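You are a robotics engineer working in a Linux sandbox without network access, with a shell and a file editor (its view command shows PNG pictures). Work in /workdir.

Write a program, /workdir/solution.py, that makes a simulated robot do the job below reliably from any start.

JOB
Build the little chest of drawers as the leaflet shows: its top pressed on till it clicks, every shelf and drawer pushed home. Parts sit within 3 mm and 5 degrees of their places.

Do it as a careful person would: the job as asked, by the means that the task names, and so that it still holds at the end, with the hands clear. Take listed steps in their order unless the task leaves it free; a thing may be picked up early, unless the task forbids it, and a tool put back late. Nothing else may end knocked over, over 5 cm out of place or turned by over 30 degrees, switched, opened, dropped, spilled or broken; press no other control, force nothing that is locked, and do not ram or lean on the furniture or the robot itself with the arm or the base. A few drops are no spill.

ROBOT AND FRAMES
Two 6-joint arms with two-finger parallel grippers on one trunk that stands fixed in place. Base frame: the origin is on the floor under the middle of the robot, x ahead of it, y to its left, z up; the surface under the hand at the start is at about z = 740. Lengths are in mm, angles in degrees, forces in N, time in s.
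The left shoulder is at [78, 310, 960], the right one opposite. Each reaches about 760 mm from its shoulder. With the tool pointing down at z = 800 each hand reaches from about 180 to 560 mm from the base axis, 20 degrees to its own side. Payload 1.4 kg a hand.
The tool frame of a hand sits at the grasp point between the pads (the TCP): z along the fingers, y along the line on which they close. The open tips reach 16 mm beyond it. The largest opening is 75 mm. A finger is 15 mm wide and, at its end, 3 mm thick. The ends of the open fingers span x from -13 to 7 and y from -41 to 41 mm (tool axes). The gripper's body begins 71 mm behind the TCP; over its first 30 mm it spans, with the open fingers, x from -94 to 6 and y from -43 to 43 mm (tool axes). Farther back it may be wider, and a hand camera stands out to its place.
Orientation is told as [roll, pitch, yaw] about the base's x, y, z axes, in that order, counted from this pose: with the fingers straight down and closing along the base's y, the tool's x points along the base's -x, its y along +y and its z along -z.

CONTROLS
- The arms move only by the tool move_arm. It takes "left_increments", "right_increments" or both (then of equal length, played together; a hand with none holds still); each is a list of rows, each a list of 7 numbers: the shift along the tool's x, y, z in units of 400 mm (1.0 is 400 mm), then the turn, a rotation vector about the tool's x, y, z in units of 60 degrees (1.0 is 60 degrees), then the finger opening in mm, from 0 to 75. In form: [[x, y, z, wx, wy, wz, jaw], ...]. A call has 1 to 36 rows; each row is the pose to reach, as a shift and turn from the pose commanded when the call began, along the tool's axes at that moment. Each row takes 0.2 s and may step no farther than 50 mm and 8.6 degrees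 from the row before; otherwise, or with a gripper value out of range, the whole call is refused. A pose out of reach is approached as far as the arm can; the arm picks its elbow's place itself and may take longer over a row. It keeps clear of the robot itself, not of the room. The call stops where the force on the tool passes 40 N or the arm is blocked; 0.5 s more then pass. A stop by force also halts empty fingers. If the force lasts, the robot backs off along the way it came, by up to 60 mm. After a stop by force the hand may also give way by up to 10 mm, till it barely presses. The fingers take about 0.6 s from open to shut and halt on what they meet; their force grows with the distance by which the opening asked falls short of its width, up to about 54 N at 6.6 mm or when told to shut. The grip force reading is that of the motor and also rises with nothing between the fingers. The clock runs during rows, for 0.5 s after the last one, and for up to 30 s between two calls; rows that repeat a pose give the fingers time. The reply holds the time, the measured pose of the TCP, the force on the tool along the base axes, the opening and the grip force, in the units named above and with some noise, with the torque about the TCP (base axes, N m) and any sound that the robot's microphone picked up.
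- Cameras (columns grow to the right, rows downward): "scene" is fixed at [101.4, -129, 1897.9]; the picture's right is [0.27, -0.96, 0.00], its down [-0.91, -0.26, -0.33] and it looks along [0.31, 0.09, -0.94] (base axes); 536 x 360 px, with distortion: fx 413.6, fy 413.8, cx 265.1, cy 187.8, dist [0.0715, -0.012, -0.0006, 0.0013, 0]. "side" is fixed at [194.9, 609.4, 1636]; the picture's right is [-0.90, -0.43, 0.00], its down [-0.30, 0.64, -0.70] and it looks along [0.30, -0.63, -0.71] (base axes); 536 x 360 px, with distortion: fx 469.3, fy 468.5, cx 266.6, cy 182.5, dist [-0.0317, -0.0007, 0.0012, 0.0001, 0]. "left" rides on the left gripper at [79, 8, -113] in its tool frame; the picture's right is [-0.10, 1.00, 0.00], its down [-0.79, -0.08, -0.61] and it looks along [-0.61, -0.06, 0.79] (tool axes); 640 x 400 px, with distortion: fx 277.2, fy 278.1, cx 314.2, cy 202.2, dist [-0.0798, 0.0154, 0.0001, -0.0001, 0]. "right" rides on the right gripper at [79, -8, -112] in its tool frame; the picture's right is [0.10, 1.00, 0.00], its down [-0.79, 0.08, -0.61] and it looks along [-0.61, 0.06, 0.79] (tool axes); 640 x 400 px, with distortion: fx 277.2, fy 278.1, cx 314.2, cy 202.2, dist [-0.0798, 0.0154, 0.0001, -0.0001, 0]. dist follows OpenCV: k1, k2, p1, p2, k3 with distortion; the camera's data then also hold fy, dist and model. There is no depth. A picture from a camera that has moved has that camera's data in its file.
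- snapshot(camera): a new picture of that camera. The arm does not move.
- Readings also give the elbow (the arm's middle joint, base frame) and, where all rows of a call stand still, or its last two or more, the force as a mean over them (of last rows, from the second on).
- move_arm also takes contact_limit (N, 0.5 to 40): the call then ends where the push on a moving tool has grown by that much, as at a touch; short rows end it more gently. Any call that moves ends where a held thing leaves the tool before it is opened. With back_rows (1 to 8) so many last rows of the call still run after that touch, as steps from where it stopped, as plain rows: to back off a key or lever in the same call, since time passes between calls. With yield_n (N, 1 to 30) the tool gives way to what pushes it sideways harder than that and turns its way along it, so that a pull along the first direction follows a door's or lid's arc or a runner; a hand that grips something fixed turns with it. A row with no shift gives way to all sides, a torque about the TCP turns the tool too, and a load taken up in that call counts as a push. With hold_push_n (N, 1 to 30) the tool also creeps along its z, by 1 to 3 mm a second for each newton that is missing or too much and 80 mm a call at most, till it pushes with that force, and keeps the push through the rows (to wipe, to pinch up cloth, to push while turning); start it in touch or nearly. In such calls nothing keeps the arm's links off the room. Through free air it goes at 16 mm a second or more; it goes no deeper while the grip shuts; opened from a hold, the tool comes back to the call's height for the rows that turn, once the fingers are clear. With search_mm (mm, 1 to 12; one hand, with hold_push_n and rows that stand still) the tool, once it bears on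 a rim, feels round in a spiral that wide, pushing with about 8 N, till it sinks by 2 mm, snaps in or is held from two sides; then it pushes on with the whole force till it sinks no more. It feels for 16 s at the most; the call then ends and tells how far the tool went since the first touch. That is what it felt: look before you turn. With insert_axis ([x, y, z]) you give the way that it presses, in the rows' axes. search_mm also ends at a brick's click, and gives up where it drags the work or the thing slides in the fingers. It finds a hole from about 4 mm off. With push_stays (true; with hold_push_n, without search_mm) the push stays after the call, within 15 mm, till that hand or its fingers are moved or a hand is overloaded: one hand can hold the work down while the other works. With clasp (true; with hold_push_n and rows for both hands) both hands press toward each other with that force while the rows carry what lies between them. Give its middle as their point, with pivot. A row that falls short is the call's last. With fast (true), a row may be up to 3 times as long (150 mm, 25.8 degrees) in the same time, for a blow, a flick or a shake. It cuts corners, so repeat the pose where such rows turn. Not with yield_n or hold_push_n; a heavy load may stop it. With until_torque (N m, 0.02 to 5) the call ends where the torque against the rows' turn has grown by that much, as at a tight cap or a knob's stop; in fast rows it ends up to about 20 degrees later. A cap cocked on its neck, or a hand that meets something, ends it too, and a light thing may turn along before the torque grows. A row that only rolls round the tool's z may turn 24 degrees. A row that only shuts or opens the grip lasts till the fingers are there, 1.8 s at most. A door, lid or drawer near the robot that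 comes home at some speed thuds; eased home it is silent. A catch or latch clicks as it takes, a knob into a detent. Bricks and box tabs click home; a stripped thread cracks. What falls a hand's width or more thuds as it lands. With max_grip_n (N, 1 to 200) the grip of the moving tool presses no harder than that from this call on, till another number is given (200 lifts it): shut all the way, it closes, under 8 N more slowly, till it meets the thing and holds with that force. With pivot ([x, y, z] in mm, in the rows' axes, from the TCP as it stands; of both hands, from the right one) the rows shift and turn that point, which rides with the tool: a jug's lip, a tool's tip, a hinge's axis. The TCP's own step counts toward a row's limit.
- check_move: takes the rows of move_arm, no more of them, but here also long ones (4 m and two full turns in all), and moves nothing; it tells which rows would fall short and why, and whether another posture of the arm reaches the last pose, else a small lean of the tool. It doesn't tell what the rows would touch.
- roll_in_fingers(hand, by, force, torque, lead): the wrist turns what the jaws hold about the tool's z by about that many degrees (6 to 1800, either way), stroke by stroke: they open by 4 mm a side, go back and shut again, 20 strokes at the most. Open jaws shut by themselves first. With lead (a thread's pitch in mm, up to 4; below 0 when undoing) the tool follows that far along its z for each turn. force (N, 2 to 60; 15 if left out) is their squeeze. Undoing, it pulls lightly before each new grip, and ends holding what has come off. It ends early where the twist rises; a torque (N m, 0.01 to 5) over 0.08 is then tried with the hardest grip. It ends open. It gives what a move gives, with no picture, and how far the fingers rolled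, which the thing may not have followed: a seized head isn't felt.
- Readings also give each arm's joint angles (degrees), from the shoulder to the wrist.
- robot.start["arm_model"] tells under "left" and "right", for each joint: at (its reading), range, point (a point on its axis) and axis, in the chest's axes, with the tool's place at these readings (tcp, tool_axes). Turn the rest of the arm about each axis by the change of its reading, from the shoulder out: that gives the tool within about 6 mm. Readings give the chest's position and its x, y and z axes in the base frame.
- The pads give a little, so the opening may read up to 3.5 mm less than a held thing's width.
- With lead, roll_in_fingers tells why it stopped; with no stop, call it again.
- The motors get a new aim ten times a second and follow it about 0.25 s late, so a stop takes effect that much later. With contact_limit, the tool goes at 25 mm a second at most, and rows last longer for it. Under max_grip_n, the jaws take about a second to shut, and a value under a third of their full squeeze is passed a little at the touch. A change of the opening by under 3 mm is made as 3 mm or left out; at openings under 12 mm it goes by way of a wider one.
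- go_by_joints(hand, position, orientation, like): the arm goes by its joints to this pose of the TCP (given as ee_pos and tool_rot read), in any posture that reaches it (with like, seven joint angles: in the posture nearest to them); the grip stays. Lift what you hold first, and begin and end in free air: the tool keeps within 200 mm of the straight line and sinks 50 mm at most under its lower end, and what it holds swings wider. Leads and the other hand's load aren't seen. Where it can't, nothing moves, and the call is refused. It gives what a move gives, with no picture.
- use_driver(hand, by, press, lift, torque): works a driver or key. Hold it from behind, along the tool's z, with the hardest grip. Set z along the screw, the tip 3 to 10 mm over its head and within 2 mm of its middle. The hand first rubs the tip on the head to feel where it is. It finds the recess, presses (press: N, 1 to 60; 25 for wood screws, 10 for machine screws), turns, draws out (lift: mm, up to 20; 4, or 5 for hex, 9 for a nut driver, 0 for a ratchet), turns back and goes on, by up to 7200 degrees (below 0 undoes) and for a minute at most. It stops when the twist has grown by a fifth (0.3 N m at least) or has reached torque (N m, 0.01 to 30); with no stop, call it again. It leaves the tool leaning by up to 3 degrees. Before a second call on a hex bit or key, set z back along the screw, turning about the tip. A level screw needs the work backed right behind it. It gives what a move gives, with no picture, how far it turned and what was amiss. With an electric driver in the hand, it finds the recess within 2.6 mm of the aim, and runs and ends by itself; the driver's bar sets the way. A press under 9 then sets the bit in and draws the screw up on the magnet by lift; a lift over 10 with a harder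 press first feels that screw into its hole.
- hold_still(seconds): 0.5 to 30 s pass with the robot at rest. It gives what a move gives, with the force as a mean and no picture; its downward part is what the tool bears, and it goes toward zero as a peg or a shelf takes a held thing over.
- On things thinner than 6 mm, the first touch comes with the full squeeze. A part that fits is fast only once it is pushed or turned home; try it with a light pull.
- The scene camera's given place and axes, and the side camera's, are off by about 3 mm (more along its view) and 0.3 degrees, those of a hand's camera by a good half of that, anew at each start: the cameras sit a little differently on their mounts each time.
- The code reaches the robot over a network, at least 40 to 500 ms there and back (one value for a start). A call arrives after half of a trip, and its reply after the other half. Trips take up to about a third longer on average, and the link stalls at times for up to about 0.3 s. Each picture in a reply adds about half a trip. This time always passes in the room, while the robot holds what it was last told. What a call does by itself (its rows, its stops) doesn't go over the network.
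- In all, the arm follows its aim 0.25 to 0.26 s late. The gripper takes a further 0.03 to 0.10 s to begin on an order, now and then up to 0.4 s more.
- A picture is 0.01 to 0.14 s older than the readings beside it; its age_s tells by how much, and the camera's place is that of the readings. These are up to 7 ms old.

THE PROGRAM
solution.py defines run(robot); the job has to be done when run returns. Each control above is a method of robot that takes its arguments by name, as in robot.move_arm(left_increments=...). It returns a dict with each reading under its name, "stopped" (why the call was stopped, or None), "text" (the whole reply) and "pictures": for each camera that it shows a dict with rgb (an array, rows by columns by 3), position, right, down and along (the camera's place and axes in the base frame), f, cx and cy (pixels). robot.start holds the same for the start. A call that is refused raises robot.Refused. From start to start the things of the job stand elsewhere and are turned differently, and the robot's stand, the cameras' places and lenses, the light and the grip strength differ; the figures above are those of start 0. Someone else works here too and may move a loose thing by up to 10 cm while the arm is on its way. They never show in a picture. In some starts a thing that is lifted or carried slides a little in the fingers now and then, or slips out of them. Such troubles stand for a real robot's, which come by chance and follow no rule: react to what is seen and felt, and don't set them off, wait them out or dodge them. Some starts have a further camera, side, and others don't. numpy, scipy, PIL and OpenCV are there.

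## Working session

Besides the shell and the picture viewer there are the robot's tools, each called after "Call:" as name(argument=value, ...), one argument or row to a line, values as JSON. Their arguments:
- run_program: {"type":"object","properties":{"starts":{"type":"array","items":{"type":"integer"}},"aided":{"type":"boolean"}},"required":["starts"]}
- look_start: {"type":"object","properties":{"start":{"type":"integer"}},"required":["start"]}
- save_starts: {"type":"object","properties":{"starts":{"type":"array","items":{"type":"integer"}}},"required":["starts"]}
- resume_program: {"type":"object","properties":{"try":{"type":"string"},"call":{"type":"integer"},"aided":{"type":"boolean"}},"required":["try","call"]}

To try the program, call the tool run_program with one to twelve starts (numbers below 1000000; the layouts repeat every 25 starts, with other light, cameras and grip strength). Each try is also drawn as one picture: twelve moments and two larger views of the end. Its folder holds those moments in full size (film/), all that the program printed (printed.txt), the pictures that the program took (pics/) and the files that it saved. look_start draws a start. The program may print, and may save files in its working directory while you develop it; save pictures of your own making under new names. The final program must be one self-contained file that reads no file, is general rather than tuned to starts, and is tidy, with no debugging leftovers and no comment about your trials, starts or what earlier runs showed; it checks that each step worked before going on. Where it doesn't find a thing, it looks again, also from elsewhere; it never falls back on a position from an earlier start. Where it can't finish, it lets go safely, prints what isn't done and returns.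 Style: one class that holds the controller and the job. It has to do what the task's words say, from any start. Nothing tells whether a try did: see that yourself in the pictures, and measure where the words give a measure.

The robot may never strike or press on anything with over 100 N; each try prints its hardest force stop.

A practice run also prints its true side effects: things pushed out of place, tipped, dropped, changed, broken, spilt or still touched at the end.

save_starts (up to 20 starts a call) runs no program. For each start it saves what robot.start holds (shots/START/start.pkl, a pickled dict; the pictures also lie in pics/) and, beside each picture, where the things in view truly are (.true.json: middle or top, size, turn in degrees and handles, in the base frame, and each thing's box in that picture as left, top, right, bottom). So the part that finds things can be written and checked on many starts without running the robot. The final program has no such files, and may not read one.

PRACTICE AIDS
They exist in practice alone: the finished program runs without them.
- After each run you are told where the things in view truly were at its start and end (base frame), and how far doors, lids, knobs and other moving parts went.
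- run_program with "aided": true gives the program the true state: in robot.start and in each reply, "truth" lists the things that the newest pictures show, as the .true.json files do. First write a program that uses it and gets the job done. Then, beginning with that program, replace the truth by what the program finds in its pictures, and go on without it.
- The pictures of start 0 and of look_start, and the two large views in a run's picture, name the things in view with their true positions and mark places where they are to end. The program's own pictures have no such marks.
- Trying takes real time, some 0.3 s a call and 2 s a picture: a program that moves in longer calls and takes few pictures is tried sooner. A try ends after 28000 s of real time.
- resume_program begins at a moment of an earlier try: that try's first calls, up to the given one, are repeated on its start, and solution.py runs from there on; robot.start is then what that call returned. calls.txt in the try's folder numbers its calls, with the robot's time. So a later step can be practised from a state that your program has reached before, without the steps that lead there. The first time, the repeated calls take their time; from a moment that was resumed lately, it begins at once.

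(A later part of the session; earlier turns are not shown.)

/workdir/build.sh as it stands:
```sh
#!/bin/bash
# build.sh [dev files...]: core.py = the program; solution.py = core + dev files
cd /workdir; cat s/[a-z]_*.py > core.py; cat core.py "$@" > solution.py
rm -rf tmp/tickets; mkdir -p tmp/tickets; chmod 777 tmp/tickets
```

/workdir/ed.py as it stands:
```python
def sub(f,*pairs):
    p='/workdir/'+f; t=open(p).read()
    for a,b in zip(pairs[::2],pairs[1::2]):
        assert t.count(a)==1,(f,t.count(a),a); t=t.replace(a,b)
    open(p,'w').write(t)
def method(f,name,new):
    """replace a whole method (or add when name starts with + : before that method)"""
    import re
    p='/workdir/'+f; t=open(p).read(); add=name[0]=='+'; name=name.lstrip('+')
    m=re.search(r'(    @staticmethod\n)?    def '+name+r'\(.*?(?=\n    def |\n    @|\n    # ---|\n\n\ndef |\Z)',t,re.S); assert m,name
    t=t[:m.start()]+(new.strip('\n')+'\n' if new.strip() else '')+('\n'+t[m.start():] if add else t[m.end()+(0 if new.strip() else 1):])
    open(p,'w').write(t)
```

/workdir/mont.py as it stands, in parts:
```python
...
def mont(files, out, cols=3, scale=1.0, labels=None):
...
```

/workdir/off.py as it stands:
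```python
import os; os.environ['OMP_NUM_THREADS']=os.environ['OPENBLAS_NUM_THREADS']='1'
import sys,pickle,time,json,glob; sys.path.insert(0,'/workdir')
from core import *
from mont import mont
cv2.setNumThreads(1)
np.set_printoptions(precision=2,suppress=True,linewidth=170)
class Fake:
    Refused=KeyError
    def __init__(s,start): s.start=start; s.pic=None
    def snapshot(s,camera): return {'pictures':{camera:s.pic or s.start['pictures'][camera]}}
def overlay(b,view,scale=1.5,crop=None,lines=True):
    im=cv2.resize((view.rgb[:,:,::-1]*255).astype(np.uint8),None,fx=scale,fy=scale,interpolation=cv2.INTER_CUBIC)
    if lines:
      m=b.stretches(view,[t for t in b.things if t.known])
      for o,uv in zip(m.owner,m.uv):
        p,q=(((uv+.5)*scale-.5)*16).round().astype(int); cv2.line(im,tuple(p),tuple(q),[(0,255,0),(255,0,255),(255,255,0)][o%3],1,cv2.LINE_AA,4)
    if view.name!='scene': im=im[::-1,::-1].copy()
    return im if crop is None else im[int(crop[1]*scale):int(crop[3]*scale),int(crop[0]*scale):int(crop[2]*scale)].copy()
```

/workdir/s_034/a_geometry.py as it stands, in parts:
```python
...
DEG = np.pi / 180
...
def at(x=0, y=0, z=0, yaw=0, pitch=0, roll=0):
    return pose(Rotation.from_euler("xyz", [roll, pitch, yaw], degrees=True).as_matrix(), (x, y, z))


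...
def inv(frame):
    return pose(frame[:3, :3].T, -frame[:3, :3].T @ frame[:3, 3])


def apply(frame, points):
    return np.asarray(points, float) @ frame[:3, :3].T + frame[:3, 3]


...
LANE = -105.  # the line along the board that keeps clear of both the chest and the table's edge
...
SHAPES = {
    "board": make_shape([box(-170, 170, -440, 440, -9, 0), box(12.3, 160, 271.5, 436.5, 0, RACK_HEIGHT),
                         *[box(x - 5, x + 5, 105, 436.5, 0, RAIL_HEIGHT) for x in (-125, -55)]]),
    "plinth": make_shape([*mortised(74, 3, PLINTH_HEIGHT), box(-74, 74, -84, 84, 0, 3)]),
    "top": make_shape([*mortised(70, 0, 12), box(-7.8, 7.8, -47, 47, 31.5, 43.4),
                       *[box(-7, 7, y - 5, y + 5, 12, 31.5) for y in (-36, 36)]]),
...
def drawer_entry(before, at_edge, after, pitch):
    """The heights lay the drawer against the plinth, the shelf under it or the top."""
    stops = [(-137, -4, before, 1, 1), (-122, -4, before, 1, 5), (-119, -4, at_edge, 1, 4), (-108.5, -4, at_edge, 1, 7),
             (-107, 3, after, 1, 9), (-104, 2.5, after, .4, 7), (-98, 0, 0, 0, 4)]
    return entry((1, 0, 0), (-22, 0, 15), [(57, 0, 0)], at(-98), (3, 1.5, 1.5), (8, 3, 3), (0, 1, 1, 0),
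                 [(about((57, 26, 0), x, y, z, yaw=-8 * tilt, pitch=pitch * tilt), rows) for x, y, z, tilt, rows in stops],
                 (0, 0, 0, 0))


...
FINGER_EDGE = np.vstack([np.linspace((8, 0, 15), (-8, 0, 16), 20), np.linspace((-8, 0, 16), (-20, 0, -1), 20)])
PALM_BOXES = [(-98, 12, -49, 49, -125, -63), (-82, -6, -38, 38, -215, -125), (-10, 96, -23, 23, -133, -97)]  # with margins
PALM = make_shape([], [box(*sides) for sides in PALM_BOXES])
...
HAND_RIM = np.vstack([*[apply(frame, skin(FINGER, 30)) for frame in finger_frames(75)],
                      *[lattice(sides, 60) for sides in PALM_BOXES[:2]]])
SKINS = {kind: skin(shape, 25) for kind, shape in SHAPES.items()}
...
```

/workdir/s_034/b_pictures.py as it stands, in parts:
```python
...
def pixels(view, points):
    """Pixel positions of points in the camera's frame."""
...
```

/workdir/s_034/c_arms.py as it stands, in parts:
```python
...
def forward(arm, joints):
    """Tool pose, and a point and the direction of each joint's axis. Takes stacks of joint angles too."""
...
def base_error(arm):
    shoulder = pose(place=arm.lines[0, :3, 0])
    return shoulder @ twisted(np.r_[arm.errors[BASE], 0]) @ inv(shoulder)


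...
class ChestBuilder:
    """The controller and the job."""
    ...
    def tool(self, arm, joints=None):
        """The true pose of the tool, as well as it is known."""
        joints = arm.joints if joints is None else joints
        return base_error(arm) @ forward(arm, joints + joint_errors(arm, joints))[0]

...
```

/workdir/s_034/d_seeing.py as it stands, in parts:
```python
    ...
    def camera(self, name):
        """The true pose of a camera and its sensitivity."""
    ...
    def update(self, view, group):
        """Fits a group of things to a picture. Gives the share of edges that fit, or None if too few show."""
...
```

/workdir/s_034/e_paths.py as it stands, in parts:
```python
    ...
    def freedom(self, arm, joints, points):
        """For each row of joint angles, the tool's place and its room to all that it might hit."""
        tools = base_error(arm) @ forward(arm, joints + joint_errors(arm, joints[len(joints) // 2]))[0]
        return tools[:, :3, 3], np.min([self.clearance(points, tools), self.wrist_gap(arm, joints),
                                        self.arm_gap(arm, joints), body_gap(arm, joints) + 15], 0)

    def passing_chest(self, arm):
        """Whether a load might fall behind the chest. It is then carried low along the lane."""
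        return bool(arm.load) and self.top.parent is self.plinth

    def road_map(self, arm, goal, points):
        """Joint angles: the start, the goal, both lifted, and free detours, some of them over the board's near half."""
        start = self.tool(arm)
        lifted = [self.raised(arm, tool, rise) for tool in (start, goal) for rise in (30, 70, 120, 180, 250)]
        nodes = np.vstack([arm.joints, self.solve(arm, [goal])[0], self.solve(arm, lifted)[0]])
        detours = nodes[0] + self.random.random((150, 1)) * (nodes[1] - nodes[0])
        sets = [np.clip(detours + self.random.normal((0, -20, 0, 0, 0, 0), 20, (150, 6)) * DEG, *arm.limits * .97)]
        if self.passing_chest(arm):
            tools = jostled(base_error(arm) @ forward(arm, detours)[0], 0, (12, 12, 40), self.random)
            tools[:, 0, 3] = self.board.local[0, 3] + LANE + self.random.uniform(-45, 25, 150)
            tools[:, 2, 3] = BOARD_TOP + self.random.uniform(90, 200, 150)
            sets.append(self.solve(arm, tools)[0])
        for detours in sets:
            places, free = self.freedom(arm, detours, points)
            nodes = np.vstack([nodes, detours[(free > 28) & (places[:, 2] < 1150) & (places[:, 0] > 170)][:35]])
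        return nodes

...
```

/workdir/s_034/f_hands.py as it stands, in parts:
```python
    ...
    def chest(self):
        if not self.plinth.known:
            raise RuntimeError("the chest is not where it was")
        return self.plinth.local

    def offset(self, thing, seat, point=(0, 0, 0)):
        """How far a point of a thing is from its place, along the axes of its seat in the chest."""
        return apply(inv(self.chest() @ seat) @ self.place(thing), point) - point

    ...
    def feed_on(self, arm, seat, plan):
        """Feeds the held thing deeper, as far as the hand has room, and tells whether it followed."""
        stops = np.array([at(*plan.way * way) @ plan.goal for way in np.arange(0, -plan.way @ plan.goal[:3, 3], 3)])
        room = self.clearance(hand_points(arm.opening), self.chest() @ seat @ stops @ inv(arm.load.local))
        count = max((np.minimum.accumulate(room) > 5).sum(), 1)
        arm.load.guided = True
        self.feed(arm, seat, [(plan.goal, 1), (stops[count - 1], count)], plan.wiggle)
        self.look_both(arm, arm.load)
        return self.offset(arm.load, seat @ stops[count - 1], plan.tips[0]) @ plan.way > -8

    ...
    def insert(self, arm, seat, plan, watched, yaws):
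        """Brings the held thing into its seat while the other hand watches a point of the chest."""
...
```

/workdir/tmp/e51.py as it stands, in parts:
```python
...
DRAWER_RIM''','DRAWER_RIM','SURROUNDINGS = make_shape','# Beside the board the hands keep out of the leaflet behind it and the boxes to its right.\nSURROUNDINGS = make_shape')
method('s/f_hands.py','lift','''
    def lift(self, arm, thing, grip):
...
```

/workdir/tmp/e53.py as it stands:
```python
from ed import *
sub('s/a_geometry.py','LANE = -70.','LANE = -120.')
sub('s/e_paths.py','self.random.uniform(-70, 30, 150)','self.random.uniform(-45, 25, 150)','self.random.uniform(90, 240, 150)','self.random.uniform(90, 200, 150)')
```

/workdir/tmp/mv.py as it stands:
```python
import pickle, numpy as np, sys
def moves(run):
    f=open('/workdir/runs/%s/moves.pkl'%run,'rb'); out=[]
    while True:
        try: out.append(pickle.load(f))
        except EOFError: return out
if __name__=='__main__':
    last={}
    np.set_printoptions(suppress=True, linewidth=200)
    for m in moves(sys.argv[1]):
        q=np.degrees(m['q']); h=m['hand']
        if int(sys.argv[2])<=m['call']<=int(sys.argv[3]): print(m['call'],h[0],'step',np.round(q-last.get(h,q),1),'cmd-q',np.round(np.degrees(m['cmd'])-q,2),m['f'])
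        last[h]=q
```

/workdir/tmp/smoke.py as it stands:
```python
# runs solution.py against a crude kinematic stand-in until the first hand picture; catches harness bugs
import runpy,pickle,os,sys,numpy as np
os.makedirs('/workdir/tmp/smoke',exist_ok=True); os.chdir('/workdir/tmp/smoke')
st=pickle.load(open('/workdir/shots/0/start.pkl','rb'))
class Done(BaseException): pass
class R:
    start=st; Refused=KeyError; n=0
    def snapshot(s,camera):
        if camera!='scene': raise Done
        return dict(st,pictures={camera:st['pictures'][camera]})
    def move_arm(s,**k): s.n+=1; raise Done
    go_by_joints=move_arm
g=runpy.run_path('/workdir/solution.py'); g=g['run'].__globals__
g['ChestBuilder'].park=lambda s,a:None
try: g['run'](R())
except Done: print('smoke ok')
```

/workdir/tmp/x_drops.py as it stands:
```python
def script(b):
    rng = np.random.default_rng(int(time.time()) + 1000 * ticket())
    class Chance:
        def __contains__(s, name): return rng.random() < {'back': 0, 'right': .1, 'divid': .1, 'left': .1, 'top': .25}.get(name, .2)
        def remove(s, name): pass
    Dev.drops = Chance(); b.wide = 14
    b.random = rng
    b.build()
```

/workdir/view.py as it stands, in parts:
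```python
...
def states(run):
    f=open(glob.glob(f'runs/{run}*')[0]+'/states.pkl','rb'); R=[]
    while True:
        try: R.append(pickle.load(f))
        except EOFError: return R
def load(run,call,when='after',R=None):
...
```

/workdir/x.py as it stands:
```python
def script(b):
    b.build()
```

View /workdir/tmp/a.png

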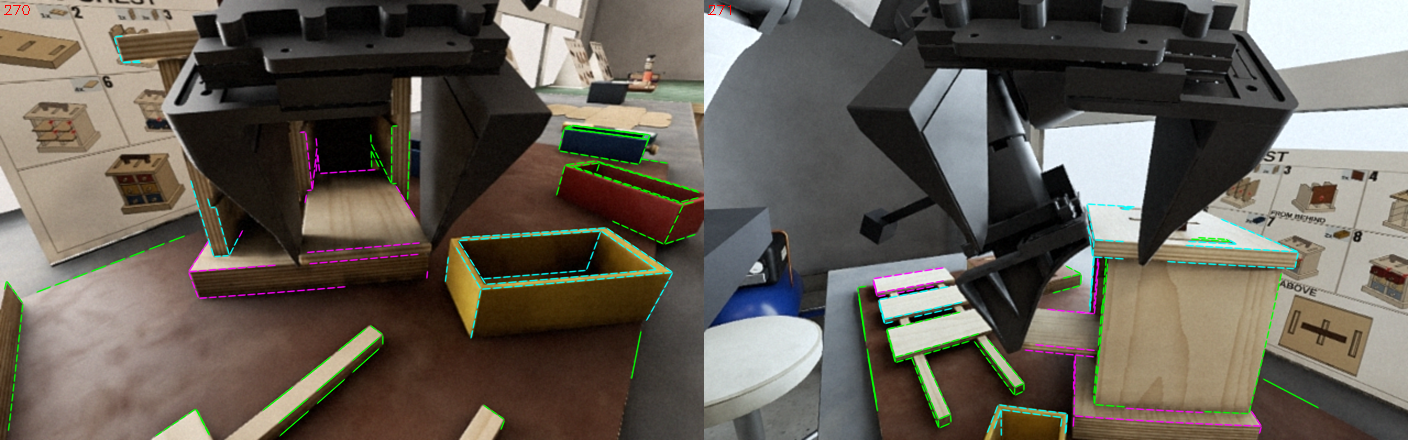

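```bash
cd /workdir && cat > tmp/w9.py <<'E'
import sys,re; sys.path.insert(0,'/workdir'); sys.path.insert(0,'/workdir/tmp')
from view import *
from mv import moves
rows=[]
for f in sorted(glob.glob('runs/03[014]*/log.txt')):
    run=f.split('/')[1]; R=None
    for l in open(f):
        m=re.match(r'\[(\d+)\] FEDON (\w+) (\w+) \[(\S+),',l)
        if m:
            R=R or states(run); c=int(m[1]); s=[s for s in R if s['call']==c][0]
            b=ChestBuilder.__new__(ChestBuilder); b.__dict__.update(pickle.loads(s['after']))
            for t in b.things: t.shape=SHAPES[t.kind]
            mv=[x for x in moves(run) if x['call']<c][-1]; a=b.left; T=b.tool(a); C=b.plinth.local
            lag=(inv(C)@b.tool(a,mv['cmd']-a.bias))[0,3]-(inv(C)@T)[0,3]
            e=apply(inv(T)@C,(-70,(inv(C)@T)[1,3],166.6)); lo=apply(inv(T)@C,(-70,(inv(C)@T)[1,3],154.6))
            rows.append((m[2][0]+('L' if m[2] in('shelf0','shelf1') else ''),round(np.degrees(np.arccos(-T[2,2]))/3)*3,float(m[4]),lag,e[0],e[2]))
import collections
D=collections.defaultdict(list)
for r in rows: D[r[:2]].append(r[2:])
for k in sorted(D): v=np.array(D[k]); print(k,len(v),'depth/lag/edge x,z',np.median(v,0).round(),'lag max %.0f'%v[:,1].max())
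E
python tmp/w9.py
```

```text
('b', 27) 2 depth/lag/edge x,z [ -86.    4. -110.  -70.] lag max 4
('b', 30) 1 depth/lag/edge x,z [ -81.    0. -108.  -73.] lag max 0
('b', 36) 1 depth/lag/edge x,z [ -71.    3. -106.  -63.] lag max 3
('b', 39) 1 depth/lag/edge x,z [ -66.    3. -104.  -61.] lag max 3
('b', 42) 72 depth/lag/edge x,z [ -56.    2. -103.  -59.] lag max 7
('b', 45) 6 depth/lag/edge x,z [ -56.    3. -104.  -60.] lag max 3
('r', 30) 4 depth/lag/edge x,z [-53.   2. -37.  -4.] lag max 5
('r', 36) 2 depth/lag/edge x,z [-50.   2. -36.  -4.] lag max 4
('r', 42) 37 depth/lag/edge x,z [-47.   3. -34.  -1.] lag max 7
('r', 45) 8 depth/lag/edge x,z [-46.   3. -33.  -1.] lag max 4
('r', 48) 1 depth/lag/edge x,z [-46.   4. -32.   1.] lag max 4
('s', 21) 19 depth/lag/edge x,z [-62.   2. -59. -26.] lag max 4
('s', 27) 23 depth/lag/edge x,z [-55.   2. -56. -22.] lag max 5
('s', 33) 14 depth/lag/edge x,z [-48.   2. -52. -21.] lag max 3
('sL', 18) 1 depth/lag/edge x,z [ -97.    2. -104.  -62.] lag max 2
('sL', 21) 24 depth/lag/edge x,z [ -92.    2. -105.  -58.] lag max 5
('sL', 24) 6 depth/lag/edge x,z [-77.   9. -94. -53.] lag max 11
('sL', 27) 19 depth/lag/edge x,z [-76.   5. -94. -53.] lag max 11
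('sL', 30) 5 depth/lag/edge x,z [-66.   5. -88. -51.] lag max 6
('sL', 33) 10 depth/lag/edge x,z [-64.   4. -89. -51.] lag max 6
('sL', 36) 1 depth/lag/edge x,z [-58.   5. -88. -51.] lag max 5
('y', 27) 1 depth/lag/edge x,z [-66.   3. -72. -39.] lag max 3
('y', 30) 3 depth/lag/edge x,z [-68.   2. -73. -39.] lag max 4
('y', 33) 1 depth/lag/edge x,z [-56.   3. -66. -38.] lag max 3
('y', 36) 3 depth/lag/edge x,z [-56.   2. -68. -37.] lag max 3
('y', 42) 41 depth/lag/edge x,z [-48.   3. -65. -34.] lag max 8
('y', 45) 3 depth/lag/edge x,z [-46.   2. -66. -33.] lag max 4
```

```bash
cd /workdir && cat > tmp/hm.py <<'E'
import sys; sys.path.insert(0,'/workdir')
from view import *
ims=[]
for run,call in zip(sys.argv[1::2],map(int,sys.argv[2::2])):
    b,v,s=load(run,call); cam=b.camera('right')[0]; T=b.tool(b.left); k=4
    im=cv2.resize((np.clip(v.rgb,0,1)**.6*255).astype(np.uint8),None,fx=k,fy=k,interpolation=cv2.INTER_CUBIC)
    def pt(P): return ((pixels(v,apply(inv(cam)@T,P))+.5)*k).astype(int)
    g=b.left.gap/2
    for y,col in ((-g,(0,255,0)),):
        P=pt(np.array([(8,y,15),(-8,y,16),(-52,y,-46),(-92,y,-68),(12,y,-75)])); cv2.polylines(im,[P],True,col,1)
    P=pt(np.array([(-98,-49,-63),(12,-49,-63),(12,-49,-125),(-98,-49,-125)])); cv2.polylines(im,[P],True,(255,0,255),1)
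    P=pt(np.array([(-98,-49,-63),(-98,49,-63),(-98,49,-125),(-98,-49,-125)])); cv2.polylines(im,[P],True,(255,0,255),1)
    c=pt(np.array([(-50,0,-50.)]))[0]; ims.append(im[max(c[1]-350,0):c[1]+350,max(c[0]-350,0):c[0]+350])
mont(ims,'tmp/a.png',2,labels=sys.argv[2::2])
E
python tmp/hm.py 034_start2165 271 034_start2163 318
```

```text
(no output)
```

View /workdir/tmp/a.png

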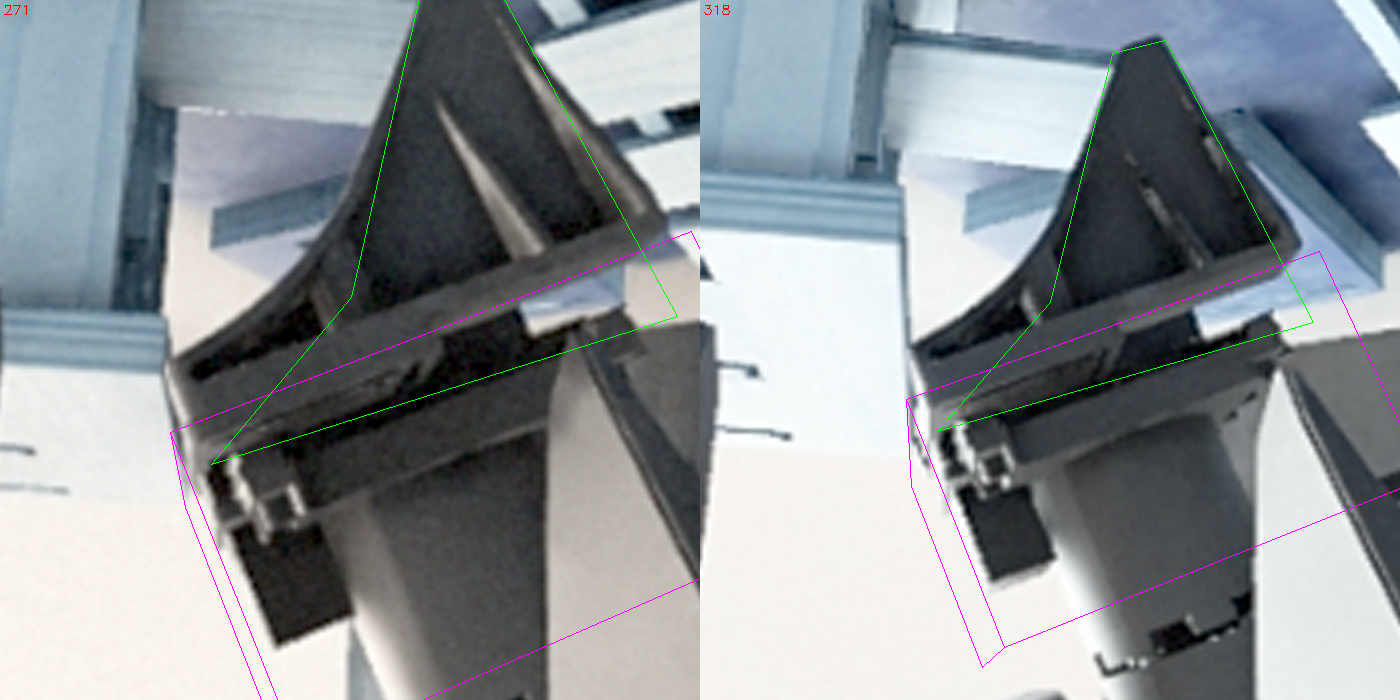

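```bash
cd /workdir && cat > tmp/e55.py <<'E'
from ed import *
sub('s/a_geometry.py','''PALM_BOXES = [(-98, 12, -49, 49, -125, -63), (-82, -6, -38, 38, -215, -125), (-10, 96, -23, 23, -133, -97)]  # with margins''',
'''PALM_BOXES = [(-98, 12, -49, 49, -125, -63), (-82, -6, -38, 38, -215, -125), (-10, 96, -23, 23, -133, -97),
              (-94, -70, -44, 44, -63, -53)]''',
'at(-98), (3, 1.5, 1.5), (8, 3, 3)','at(-98), (3, 1.5, 1.5), (8, 5, 6)')
sub('s/e_paths.py','''        sets = [np.clip(detours + self.random.normal((0, -20, 0, 0, 0, 0), 20, (150, 6)) * DEG, *arm.limits * .97)]''',
'''        sets = [detours + self.random.normal((0, -20, 0, 0, 0, 0), 20, (150, 6)) * DEG]''',
'''        for detours in sets:
''','''        for detours in np.clip(sets, *arm.limits * .96):
''')
sub('s/f_hands.py','''        return self.offset(arm.load, seat @ stops[count - 1], plan.tips[0]) @ plan.way > -8''',
'''        return self.offset(arm.load, seat @ stops[count - 1], plan.tips[0]) @ plan.way > -10''')
E
PYTHONPATH=$PYTHONPATH:. python tmp/e55.py; ./build.sh; (python tmp/t_plan3.py 0 2 4 6 8 10 12 14 16 18 20 22 24 > tmp/o1.txt 2>&1 &) ; timeout 570 python tmp/t_plan3.py 1 3 5 7 9 11 13 15 17 19 21 23 > tmp/o2.txt 2>&1; cat tmp/o1.txt tmp/o2.txt | sed 's/\^100//g; s/lrF0|ldF0|llF0|/U|/; s/lsF.|/S/g' | cut -c1-190
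```

```text
0 b [ 465 -150] site [63 49] -45 ltF2|rpF0|U|lb0rbF0H|rtF2|SSSSrd0ldF0|rd0ldF0|rd0ldF0|rd4ldF0|rd0ldF0|rd0ldF0|| routes 102 max 4.4s 57s
2 b [ 465 -200] site [63 49] -45 ltF4|rpF0|U|lb0rbF0H|rtF2|SSSSrd0ldF0|rd0ldF0|rd0ldF0|rd50ldF0|rd2ldF0|ld5ldF2|| routes 101 max 4.7s 55s
4 b [ 465 -200] site [63 49] -45 ltF4|rpF0|U|lb0rbF0H|rtF2|SSSSrd1ldF0|rd0ldF0|ld50ldF0|rd52ldF0|rd2ldF0|rd0ldF0|| routes 101 max 3.0s 50s
6 b [ 465 -100] site [63 39] -45 ltF2|rpF0|U|lb0rbF0H|rtF6|SSSSrd0ldF0|rd0ldF0|ldF1|rd50ldF0|rd0ldF0|rd9ld1ldF0|| routes 101 max 4.9s 55s
8 b [ 465 -200] site [63 49] -45 ltF4|rpF0|U|lb0rbF0H|rtF2|SSSSrd0ldF0|rd0ldF0|ld4ldF0|rd2ldF0|rd0ldF0|rd0ldF0|| routes 101 max 4.0s 61s
10 b [415 -50] site [ 85 -10] -50 ltF0|rpF0|U|lb0rbF0H|rtF2|ls0Sls0Sls0Sls0Srd1ld48ldF0|rd52ldF0|rd0ldF0|rd8ldF0|rd0ldF0|rd0ldF0|| routes 112 max 1.9s 55s
12 b [ 465 -200] site [63 49] -45 ltF4|rpF0|U|lb0rbF0H|rtF2|SSSSrd1ldF0|rd0ldF0|ld5ldF2|rd4ldF0|rd2ldF0|rd1ldF0|| routes 101 max 3.2s 60s
14 b [ 465 -200] site [63 49] -45 ltF4|rpF0|U|lb0rbF0H|rtF2|SSSSrd0ldF0|rd23ldF0|rd0ldF0|rd51ldF0|rd1ldF0|rd0ldF0|| routes 102 max 3.8s 59s
16 b [ 465 -150] site [63 49] -45 ltF2|rpF0|U|lb0rbF0H|rtF2|SSSSrd0ldF0|rd0ldF0|ld2ldF0|rd52ldF0|rd0ldF0|rd1ld1ldF0|| routes 103 max 3.8s 71s
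1 b [ 465 -100] site [63 39] -45 ltF2|rpF0|U|lb0rbF0H|rtF6|SSSSrd0ldF0|rd0ldF0|ldF0|rd15ldF0|rd2ldF0|rd0ldF0|| routes 99 max 3.4s 51s
3 b [ 465 -100] site [63 39] -45 ltF2|rpF0|U|lb0rbF0H|rtF6|SSSSrd16ldF0|rd9ld1ldF0|rd9ld1ldF0|rd0ldF0|ldF0|rd4ldF0|| routes 103 max 2.2s 48s
5 b [ 465 -100] site [63 39] -45 ltF2|rpF0|U|lb0rbF0H|rtF6|SSSSrd0ldF0|rd9ld1ldF0|ld52ldF0|rd24ldF0|rd0ldF0|rd0ldF0|| routes 103 max 2.8s 57s
7 b [415 -50] site [ 85 -10] -50 ltF0|rpF0|U|lb0rbF0H|rtF2|ls0Sls0Sls0Sls0Srd50ldF0|rd52ldF0|ld52ldF0|rd0ldF0|rd0ldF0|rd0ldF0|| routes 109 max 1.4s 49s
9 b [ 415 -100] site [75  9] -45 ltF0|rpF0|U|lb0rbF0H|rtF2|ls0Sls0Sls0Sls0Srd7ld48ldF0|rd24ldF0|rd22ldF0|rd0ldF0|rd0ldF0|rd48ldF0|| routes 112 max 4.3s 60s
11 b [ 465 -100] site [63 39] -45 ltF2|rpF0|U|lb0rbF0H|rtF6|SSSSrd9ld1ldF0|rd0ldF0|ld51ldF0|rd0ldF0|rd0ldF0|rd9ld1ldF0|| routes 105 max 2.8s 56s
13 b [ 465 -200] site [63 49] -45 ltF4|rpF0|U|lb0rbF0H|rtF2|SSSSrd0ldF0|rd0ldF0|ld13ldF2|rd53ldF0|rd2ldF0|rd0ldF0|| routes 101 max 4.2s 61s
15 b [ 465 -200] site [63 49] -45 ltF4|rpF0|U|lb0rbF0H|rtF2|SSSSrd0ldF0|rd0ldF0|rd4ldF0|rd13ldF2|rd2ldF0|rd1ldF0|| routes 102 max 2.3s 56s
17 b [ 465 -200] site [63 49] -45 ltF4|rpF0|U|lb0rbF0H|rtF2|SSSSrd4ldF0|rd0ldF0|ld47ldF0|rd1ldF0|rd1ldF0|rd0ldF0|| routes 101 max 5.5s 67s
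19 b [ 415 -100] site [75  9] -45 ltF0|rpF0|U|lb0rbF0H|rtF2|ls0Sls0Sls0Sls0SldF0|rd32ldF0|rd0ldF0|rd0ldF0|rd6ldF0|rd0ldF0|| routes 107 max 3.9s 61s
```

```bash
cd /workdir; pgrep -af t_plan3; grep -n "44, 44, -63, -53\|(8, 5, 6)" s/a_geometry.py | cut -c1-80; (python tmp/t_plan3.py 21 23 > tmp/o3.txt 2>&1 &); sleep 150; cat tmp/o1.txt tmp/o3.txt | tail -6 | sed 's/\^100//g; s/lrF0|ldF0|llF0|/U|/; s/lsF.|/S/g' | cut -c1-190
```

```text
337:    return entry((1, 0, 0), (-22, 0, 15), [(57, 0, 0)], at(-98), (3, 1.5, 1.
381:              (-94, -70, -44, 44, -63, -53)]
18 b [415 -50] site [ 85 -10] -50 ltF0|rpF0|U|lb0rbF0H|rtF2|ls0Sls0Sls0Sls0Srd22ldF0|rd52ldF0|ldF1|rd22ldF0|rd0ldF0|rd24ldF0|| routes 107 max 4.4s 61s
20 b [ 465 -200] site [63 49] -45 ltF4|rpF0|U|lb0rbF0H|rtF2|SSSSrd0ldF0|ldF0|ld5ldF2|rd3ldF0|rd2ldF0|rd0ldF0|| routes 98 max 4.5s 57s
22 b [ 465 -200] site [63 49] -45 ltF4|rpF0|U|lb0rbF0H|rtF2|SSSSrd1ldF0|ld5ldF2|ld5ldF2|rd52ldF0|rd3ldF0|rd0ldF0|| routes 100 max 5.2s 56s
24 b [ 465 -150] site [75 39] -50 ltF2|rpF0|U|lb0rbF0H|rtF4|SSSSrd1ldF0|rd40ldF0|rd1ldF0|rd2ldF0|rd0ldF0|rd0ldF0|| routes 102 max 2.7s 49s
21 b [ 415 -100] site [75  9] -45 ltF0|rpF0|U|lb0rbF0H|rtF2|ls0Sls0Sls0Sls0Srd2ldF0|rd24ldF0|ldF0|rd0ldF0|rd0ldF0|rd6ldF0|| routes 107 max 2.5s 54s
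23 b [ 465 -200] site [63 49] -45 ltF4|rpF0|U|lb0rbF0H|rtF2|SSSSrd8ldF0|rd0ldF0|ld3ldF0|rd2ldF0|rd1ldF0|rd1ldF0|| routes 101 max 2.8s 50s
```

```bash
cd /workdir && cat > tmp/e56.py <<'E'
from ed import *
method('s/e_paths.py','route','''
    def road_costs(self, arm, nodes, points):
        """The length of each road and its cost: more where a load would fall far or land badly, or the chest is in the way."""
        lengths = np.linalg.norm((nodes[:, None] - nodes) * (1, 1, 1, .6, .6, .4), axis=2) + .1
        costs = lengths.copy()
        for share in (.2, .5, .8) * self.passing_chest(arm):
            tools = base_error(arm) @ forward(arm, nodes[:, None] * share + nodes * (1 - share))[0]
            across, height = (inv(self.board.local) @ tools)[..., ::2, 3].transpose(2, 0, 1)
            costs += lengths * np.abs(height) / 100 * (1 + ((across - LANE) / 60) ** 2)
            local, rim = inv(self.chest()) @ tools, np.vstack([HAND_RIM[::2], points[-len(SKINS[arm.load.kind])::6]])
            rim = rim @ local[..., :3, :3].swapaxes(-1, -2) + local[..., None, :3, 3]
            costs[(np.abs(rim) < (85, 100, 185)).all(-1).any(-1)] *= 3
        return lengths, costs

    def route(self, arm, goal, points):
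        """The corners of a short free way through joint space, from a road map that is checked as needed."""
        nodes = self.road_map(arm, goal, points)
        lengths, costs = self.road_costs(arm, nodes, points)
        ends, end_rooms = map(np.concatenate, zip(*[self.freedom(arm, nodes[k:k + 1], points) for k in (0, 1)]))

        def is_free(joints, margin):
            places, free = self.freedom(arm, joints, points)
            needed = (end_rooms - 3 + .08 * np.linalg.norm(places[:, None] - ends, axis=2)).min(1)
            return (free >= np.minimum(needed, margin)).all()

        for margin in (25, 14, 6):
            roads, checked = costs.copy(), set()
            while True:
                before, chain = dijkstra(roads, indices=0, return_predecessors=True)[1], [1]
                while chain[0] > 0:
                    chain.insert(0, before[chain[0]])
                if chain[0] < 0:
                    break
                unchecked = [road for road in zip(chain, chain[1:]) if road not in checked]
                if not unchecked:
                    return nodes[chain]
                a, b = max(unchecked, key=lambda road: lengths[road])
                checked.add((a, b))
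                if not (is_free(np.linspace(nodes[a], nodes[b], 6)[1:-1], margin)
                        and is_free(np.linspace(nodes[a], nodes[b], int(lengths[a, b] * 30) + 2), margin)):
                    roads[a, b] = roads[b, a] = 0
        raise RuntimeError(f"the {arm.hand} arm finds no free way")
''')
E
PYTHONPATH=$PYTHONPATH:. python tmp/e56.py; ./build.sh; (SHOW=1 python tmp/t_plan3.py 17 22 > tmp/o1.txt 2>&1 &) ; python tmp/t_plan3.py 18 6 > tmp/o2.txt 2>&1; sleep 8; cat tmp/o1.txt tmp/o2.txt | grep -v "l s" | sed 's/\^100//g; s/lrF0|ldF0|llF0|/U|/; s/lsF.|/S/g' | cut -c1-190; grep -h "TROUBLE" runs/0{21,23,26,27,29,30,31,34}*/log.txt | sed 's/.*TROUBLE //' | grep -o "the [a-z]* *[a-z]* \(is not where it was\|slipped\|has slid\)" | sort | uniq -c; ls -d runs/0{21,23,26,27,29,30,31,34}* | wc -l
```

```text
   r d 6 [ 112 -329   65] top [ -89 -240  118] u -138 112 0.7s
   r d 6 [  59 -196   65] top [-114 -138  142] u -134 59 1.6s
   l d 3 [-131   20   69] top [-136  122  142] u -136 -83 0.6s
   l d 3 [-128  138   68] top [-86 139 118] u -128 -86 0.5s
   r d 6 [ -83 -417   65] top [-123   69  171] u -141 -79 0.9s
   r d 5 [ -98 -164   65] top [-102  -43  142] u -144 -80 0.8s
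   r d 5 [ -74 -244   65] top [-144    4  199] u -144 -72 1.5s
17 b [ 465 -200] site [63 49] -45 ltF4|rpF0|U|lb0rbF0H|rtF2|SSSSrd4ldF0|rd0ldF0|ld47ldF0|rd1ldF0|rd1ldF0|rd0ldF0|| routes 101 max 1.6s 46s
   r d 5 [-140 -364   65] top [-144   72  195] u -144 -80 1.2s
   l d 3 [-51 191  68] top [-96 196 100] u -96 -51 0.5s
   l d 4 [-143  -63   65] top [-124  104  136] u -143 -89 0.8s
   l d 3 [-51 191  68] top [-133  190  103] u -133 -51 0.5s
   r d 6 [  44 -477   70] top [ -95 -473  129] u -172 44 0.8s
   r d 5 [  92 -281   65] top [-123  403  177] u -138 92 1.6s
   r d 4 [ -74 -244   65] top [-105  152  244] u -139 -74 1.9s
22 b [ 465 -200] site [63 49] -45 ltF4|rpF0|U|lb0rbF0H|rtF2|SSSSrd1ldF0|ld5ldF2|ld5ldF2|rd52ldF0|rd3ldF0|rd0ldF0|| routes 100 max 1.9s 48s
18 b [415 -50] site [ 85 -10] -50 ltF0|rpF0|U|lb0rbF0H|rtF2|ls0Sls0Sls0Sls0Srd22ldF0|rd52ldF0|ldF1|rd22ldF0|rd0ldF0|rd24ldF0|| routes 107 max 1.5s 48s
6 b [ 465 -100] site [63 39] -45 ltF2|rpF0|U|lb0rbF0H|rtF6|SSSSrd0ldF0|rd0ldF0|ldF1|rd50ldF0|rd0ldF0|rd9ld1ldF0|| routes 101 max 1.5s 50s
      2 the back has slid
      2 the chest is not where it was
      1 the divider has slid
     18 the drawer has slid
     15 the drawer is not where it was
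      6 the drawer slipped
      2 the left side has slid
      2 the plinth slipped
      1 the right side is not where it was
      2 the shelf is not where it was
      2 the shelf slipped
      4 the top slipped
64
```

```bash
cd /workdir; grep -c "def road_costs" s/e_paths.py; grep "TROUBLE" runs/0{21,23,26,27,29,30,31,34}*/log.txt | grep "not where" | sed 's/runs\///; s/\/log.txt//; s/TROUBLE//; s/_start/_/' | cut -c1-110; cp tmp/x_drops.py x.py && ./build.sh dev.py x.py && python tmp/smoke.py 2>&1 | tail -3; rm -rf tmp/tickets/*
```

```text
1
021_26:[241]  press the top on the chest is not where it was
026_2010:[664]  slide a yellow drawer in the drawer is not where it was
027_2008:[779]  slide a red drawer in the drawer is not where it was
027_2014:[246]  press the top on the chest is not where it was
027_2018:[779]  slide a red drawer in the drawer is not where it was
027_2018:[798]  slide a red drawer in the drawer is not where it was
029_2051:[358]  slide a wood shelf in the shelf is not where it was
029_2051:[360]  slide a wood shelf in the shelf is not where it was
029_2071:[798]  slide a blue drawer in the drawer is not where it was
030_2067:[640]  slide a yellow drawer in the drawer is not where it was
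030_2072:[90]  stand the right side the right side is not where it was
030_2073:[542]  slide a yellow drawer in the drawer is not where it was
030_2076:[547]  slide a yellow drawer in the drawer is not where it was
030_2076:[574]  slide a yellow drawer in the drawer is not where it was
031_2100:[697]  slide a red drawer in the drawer is not where it was
031_2102:[771]  slide a red drawer in the drawer is not where it was
031_2102:[773]  slide a red drawer in the drawer is not where it was
031_2122:[756]  slide a red drawer in the drawer is not where it was
034_2151:[410]  slide a blue drawer in the drawer is not where it was
034_2151:[412]  slide a blue drawer in the drawer is not where it was
smoke ok
```

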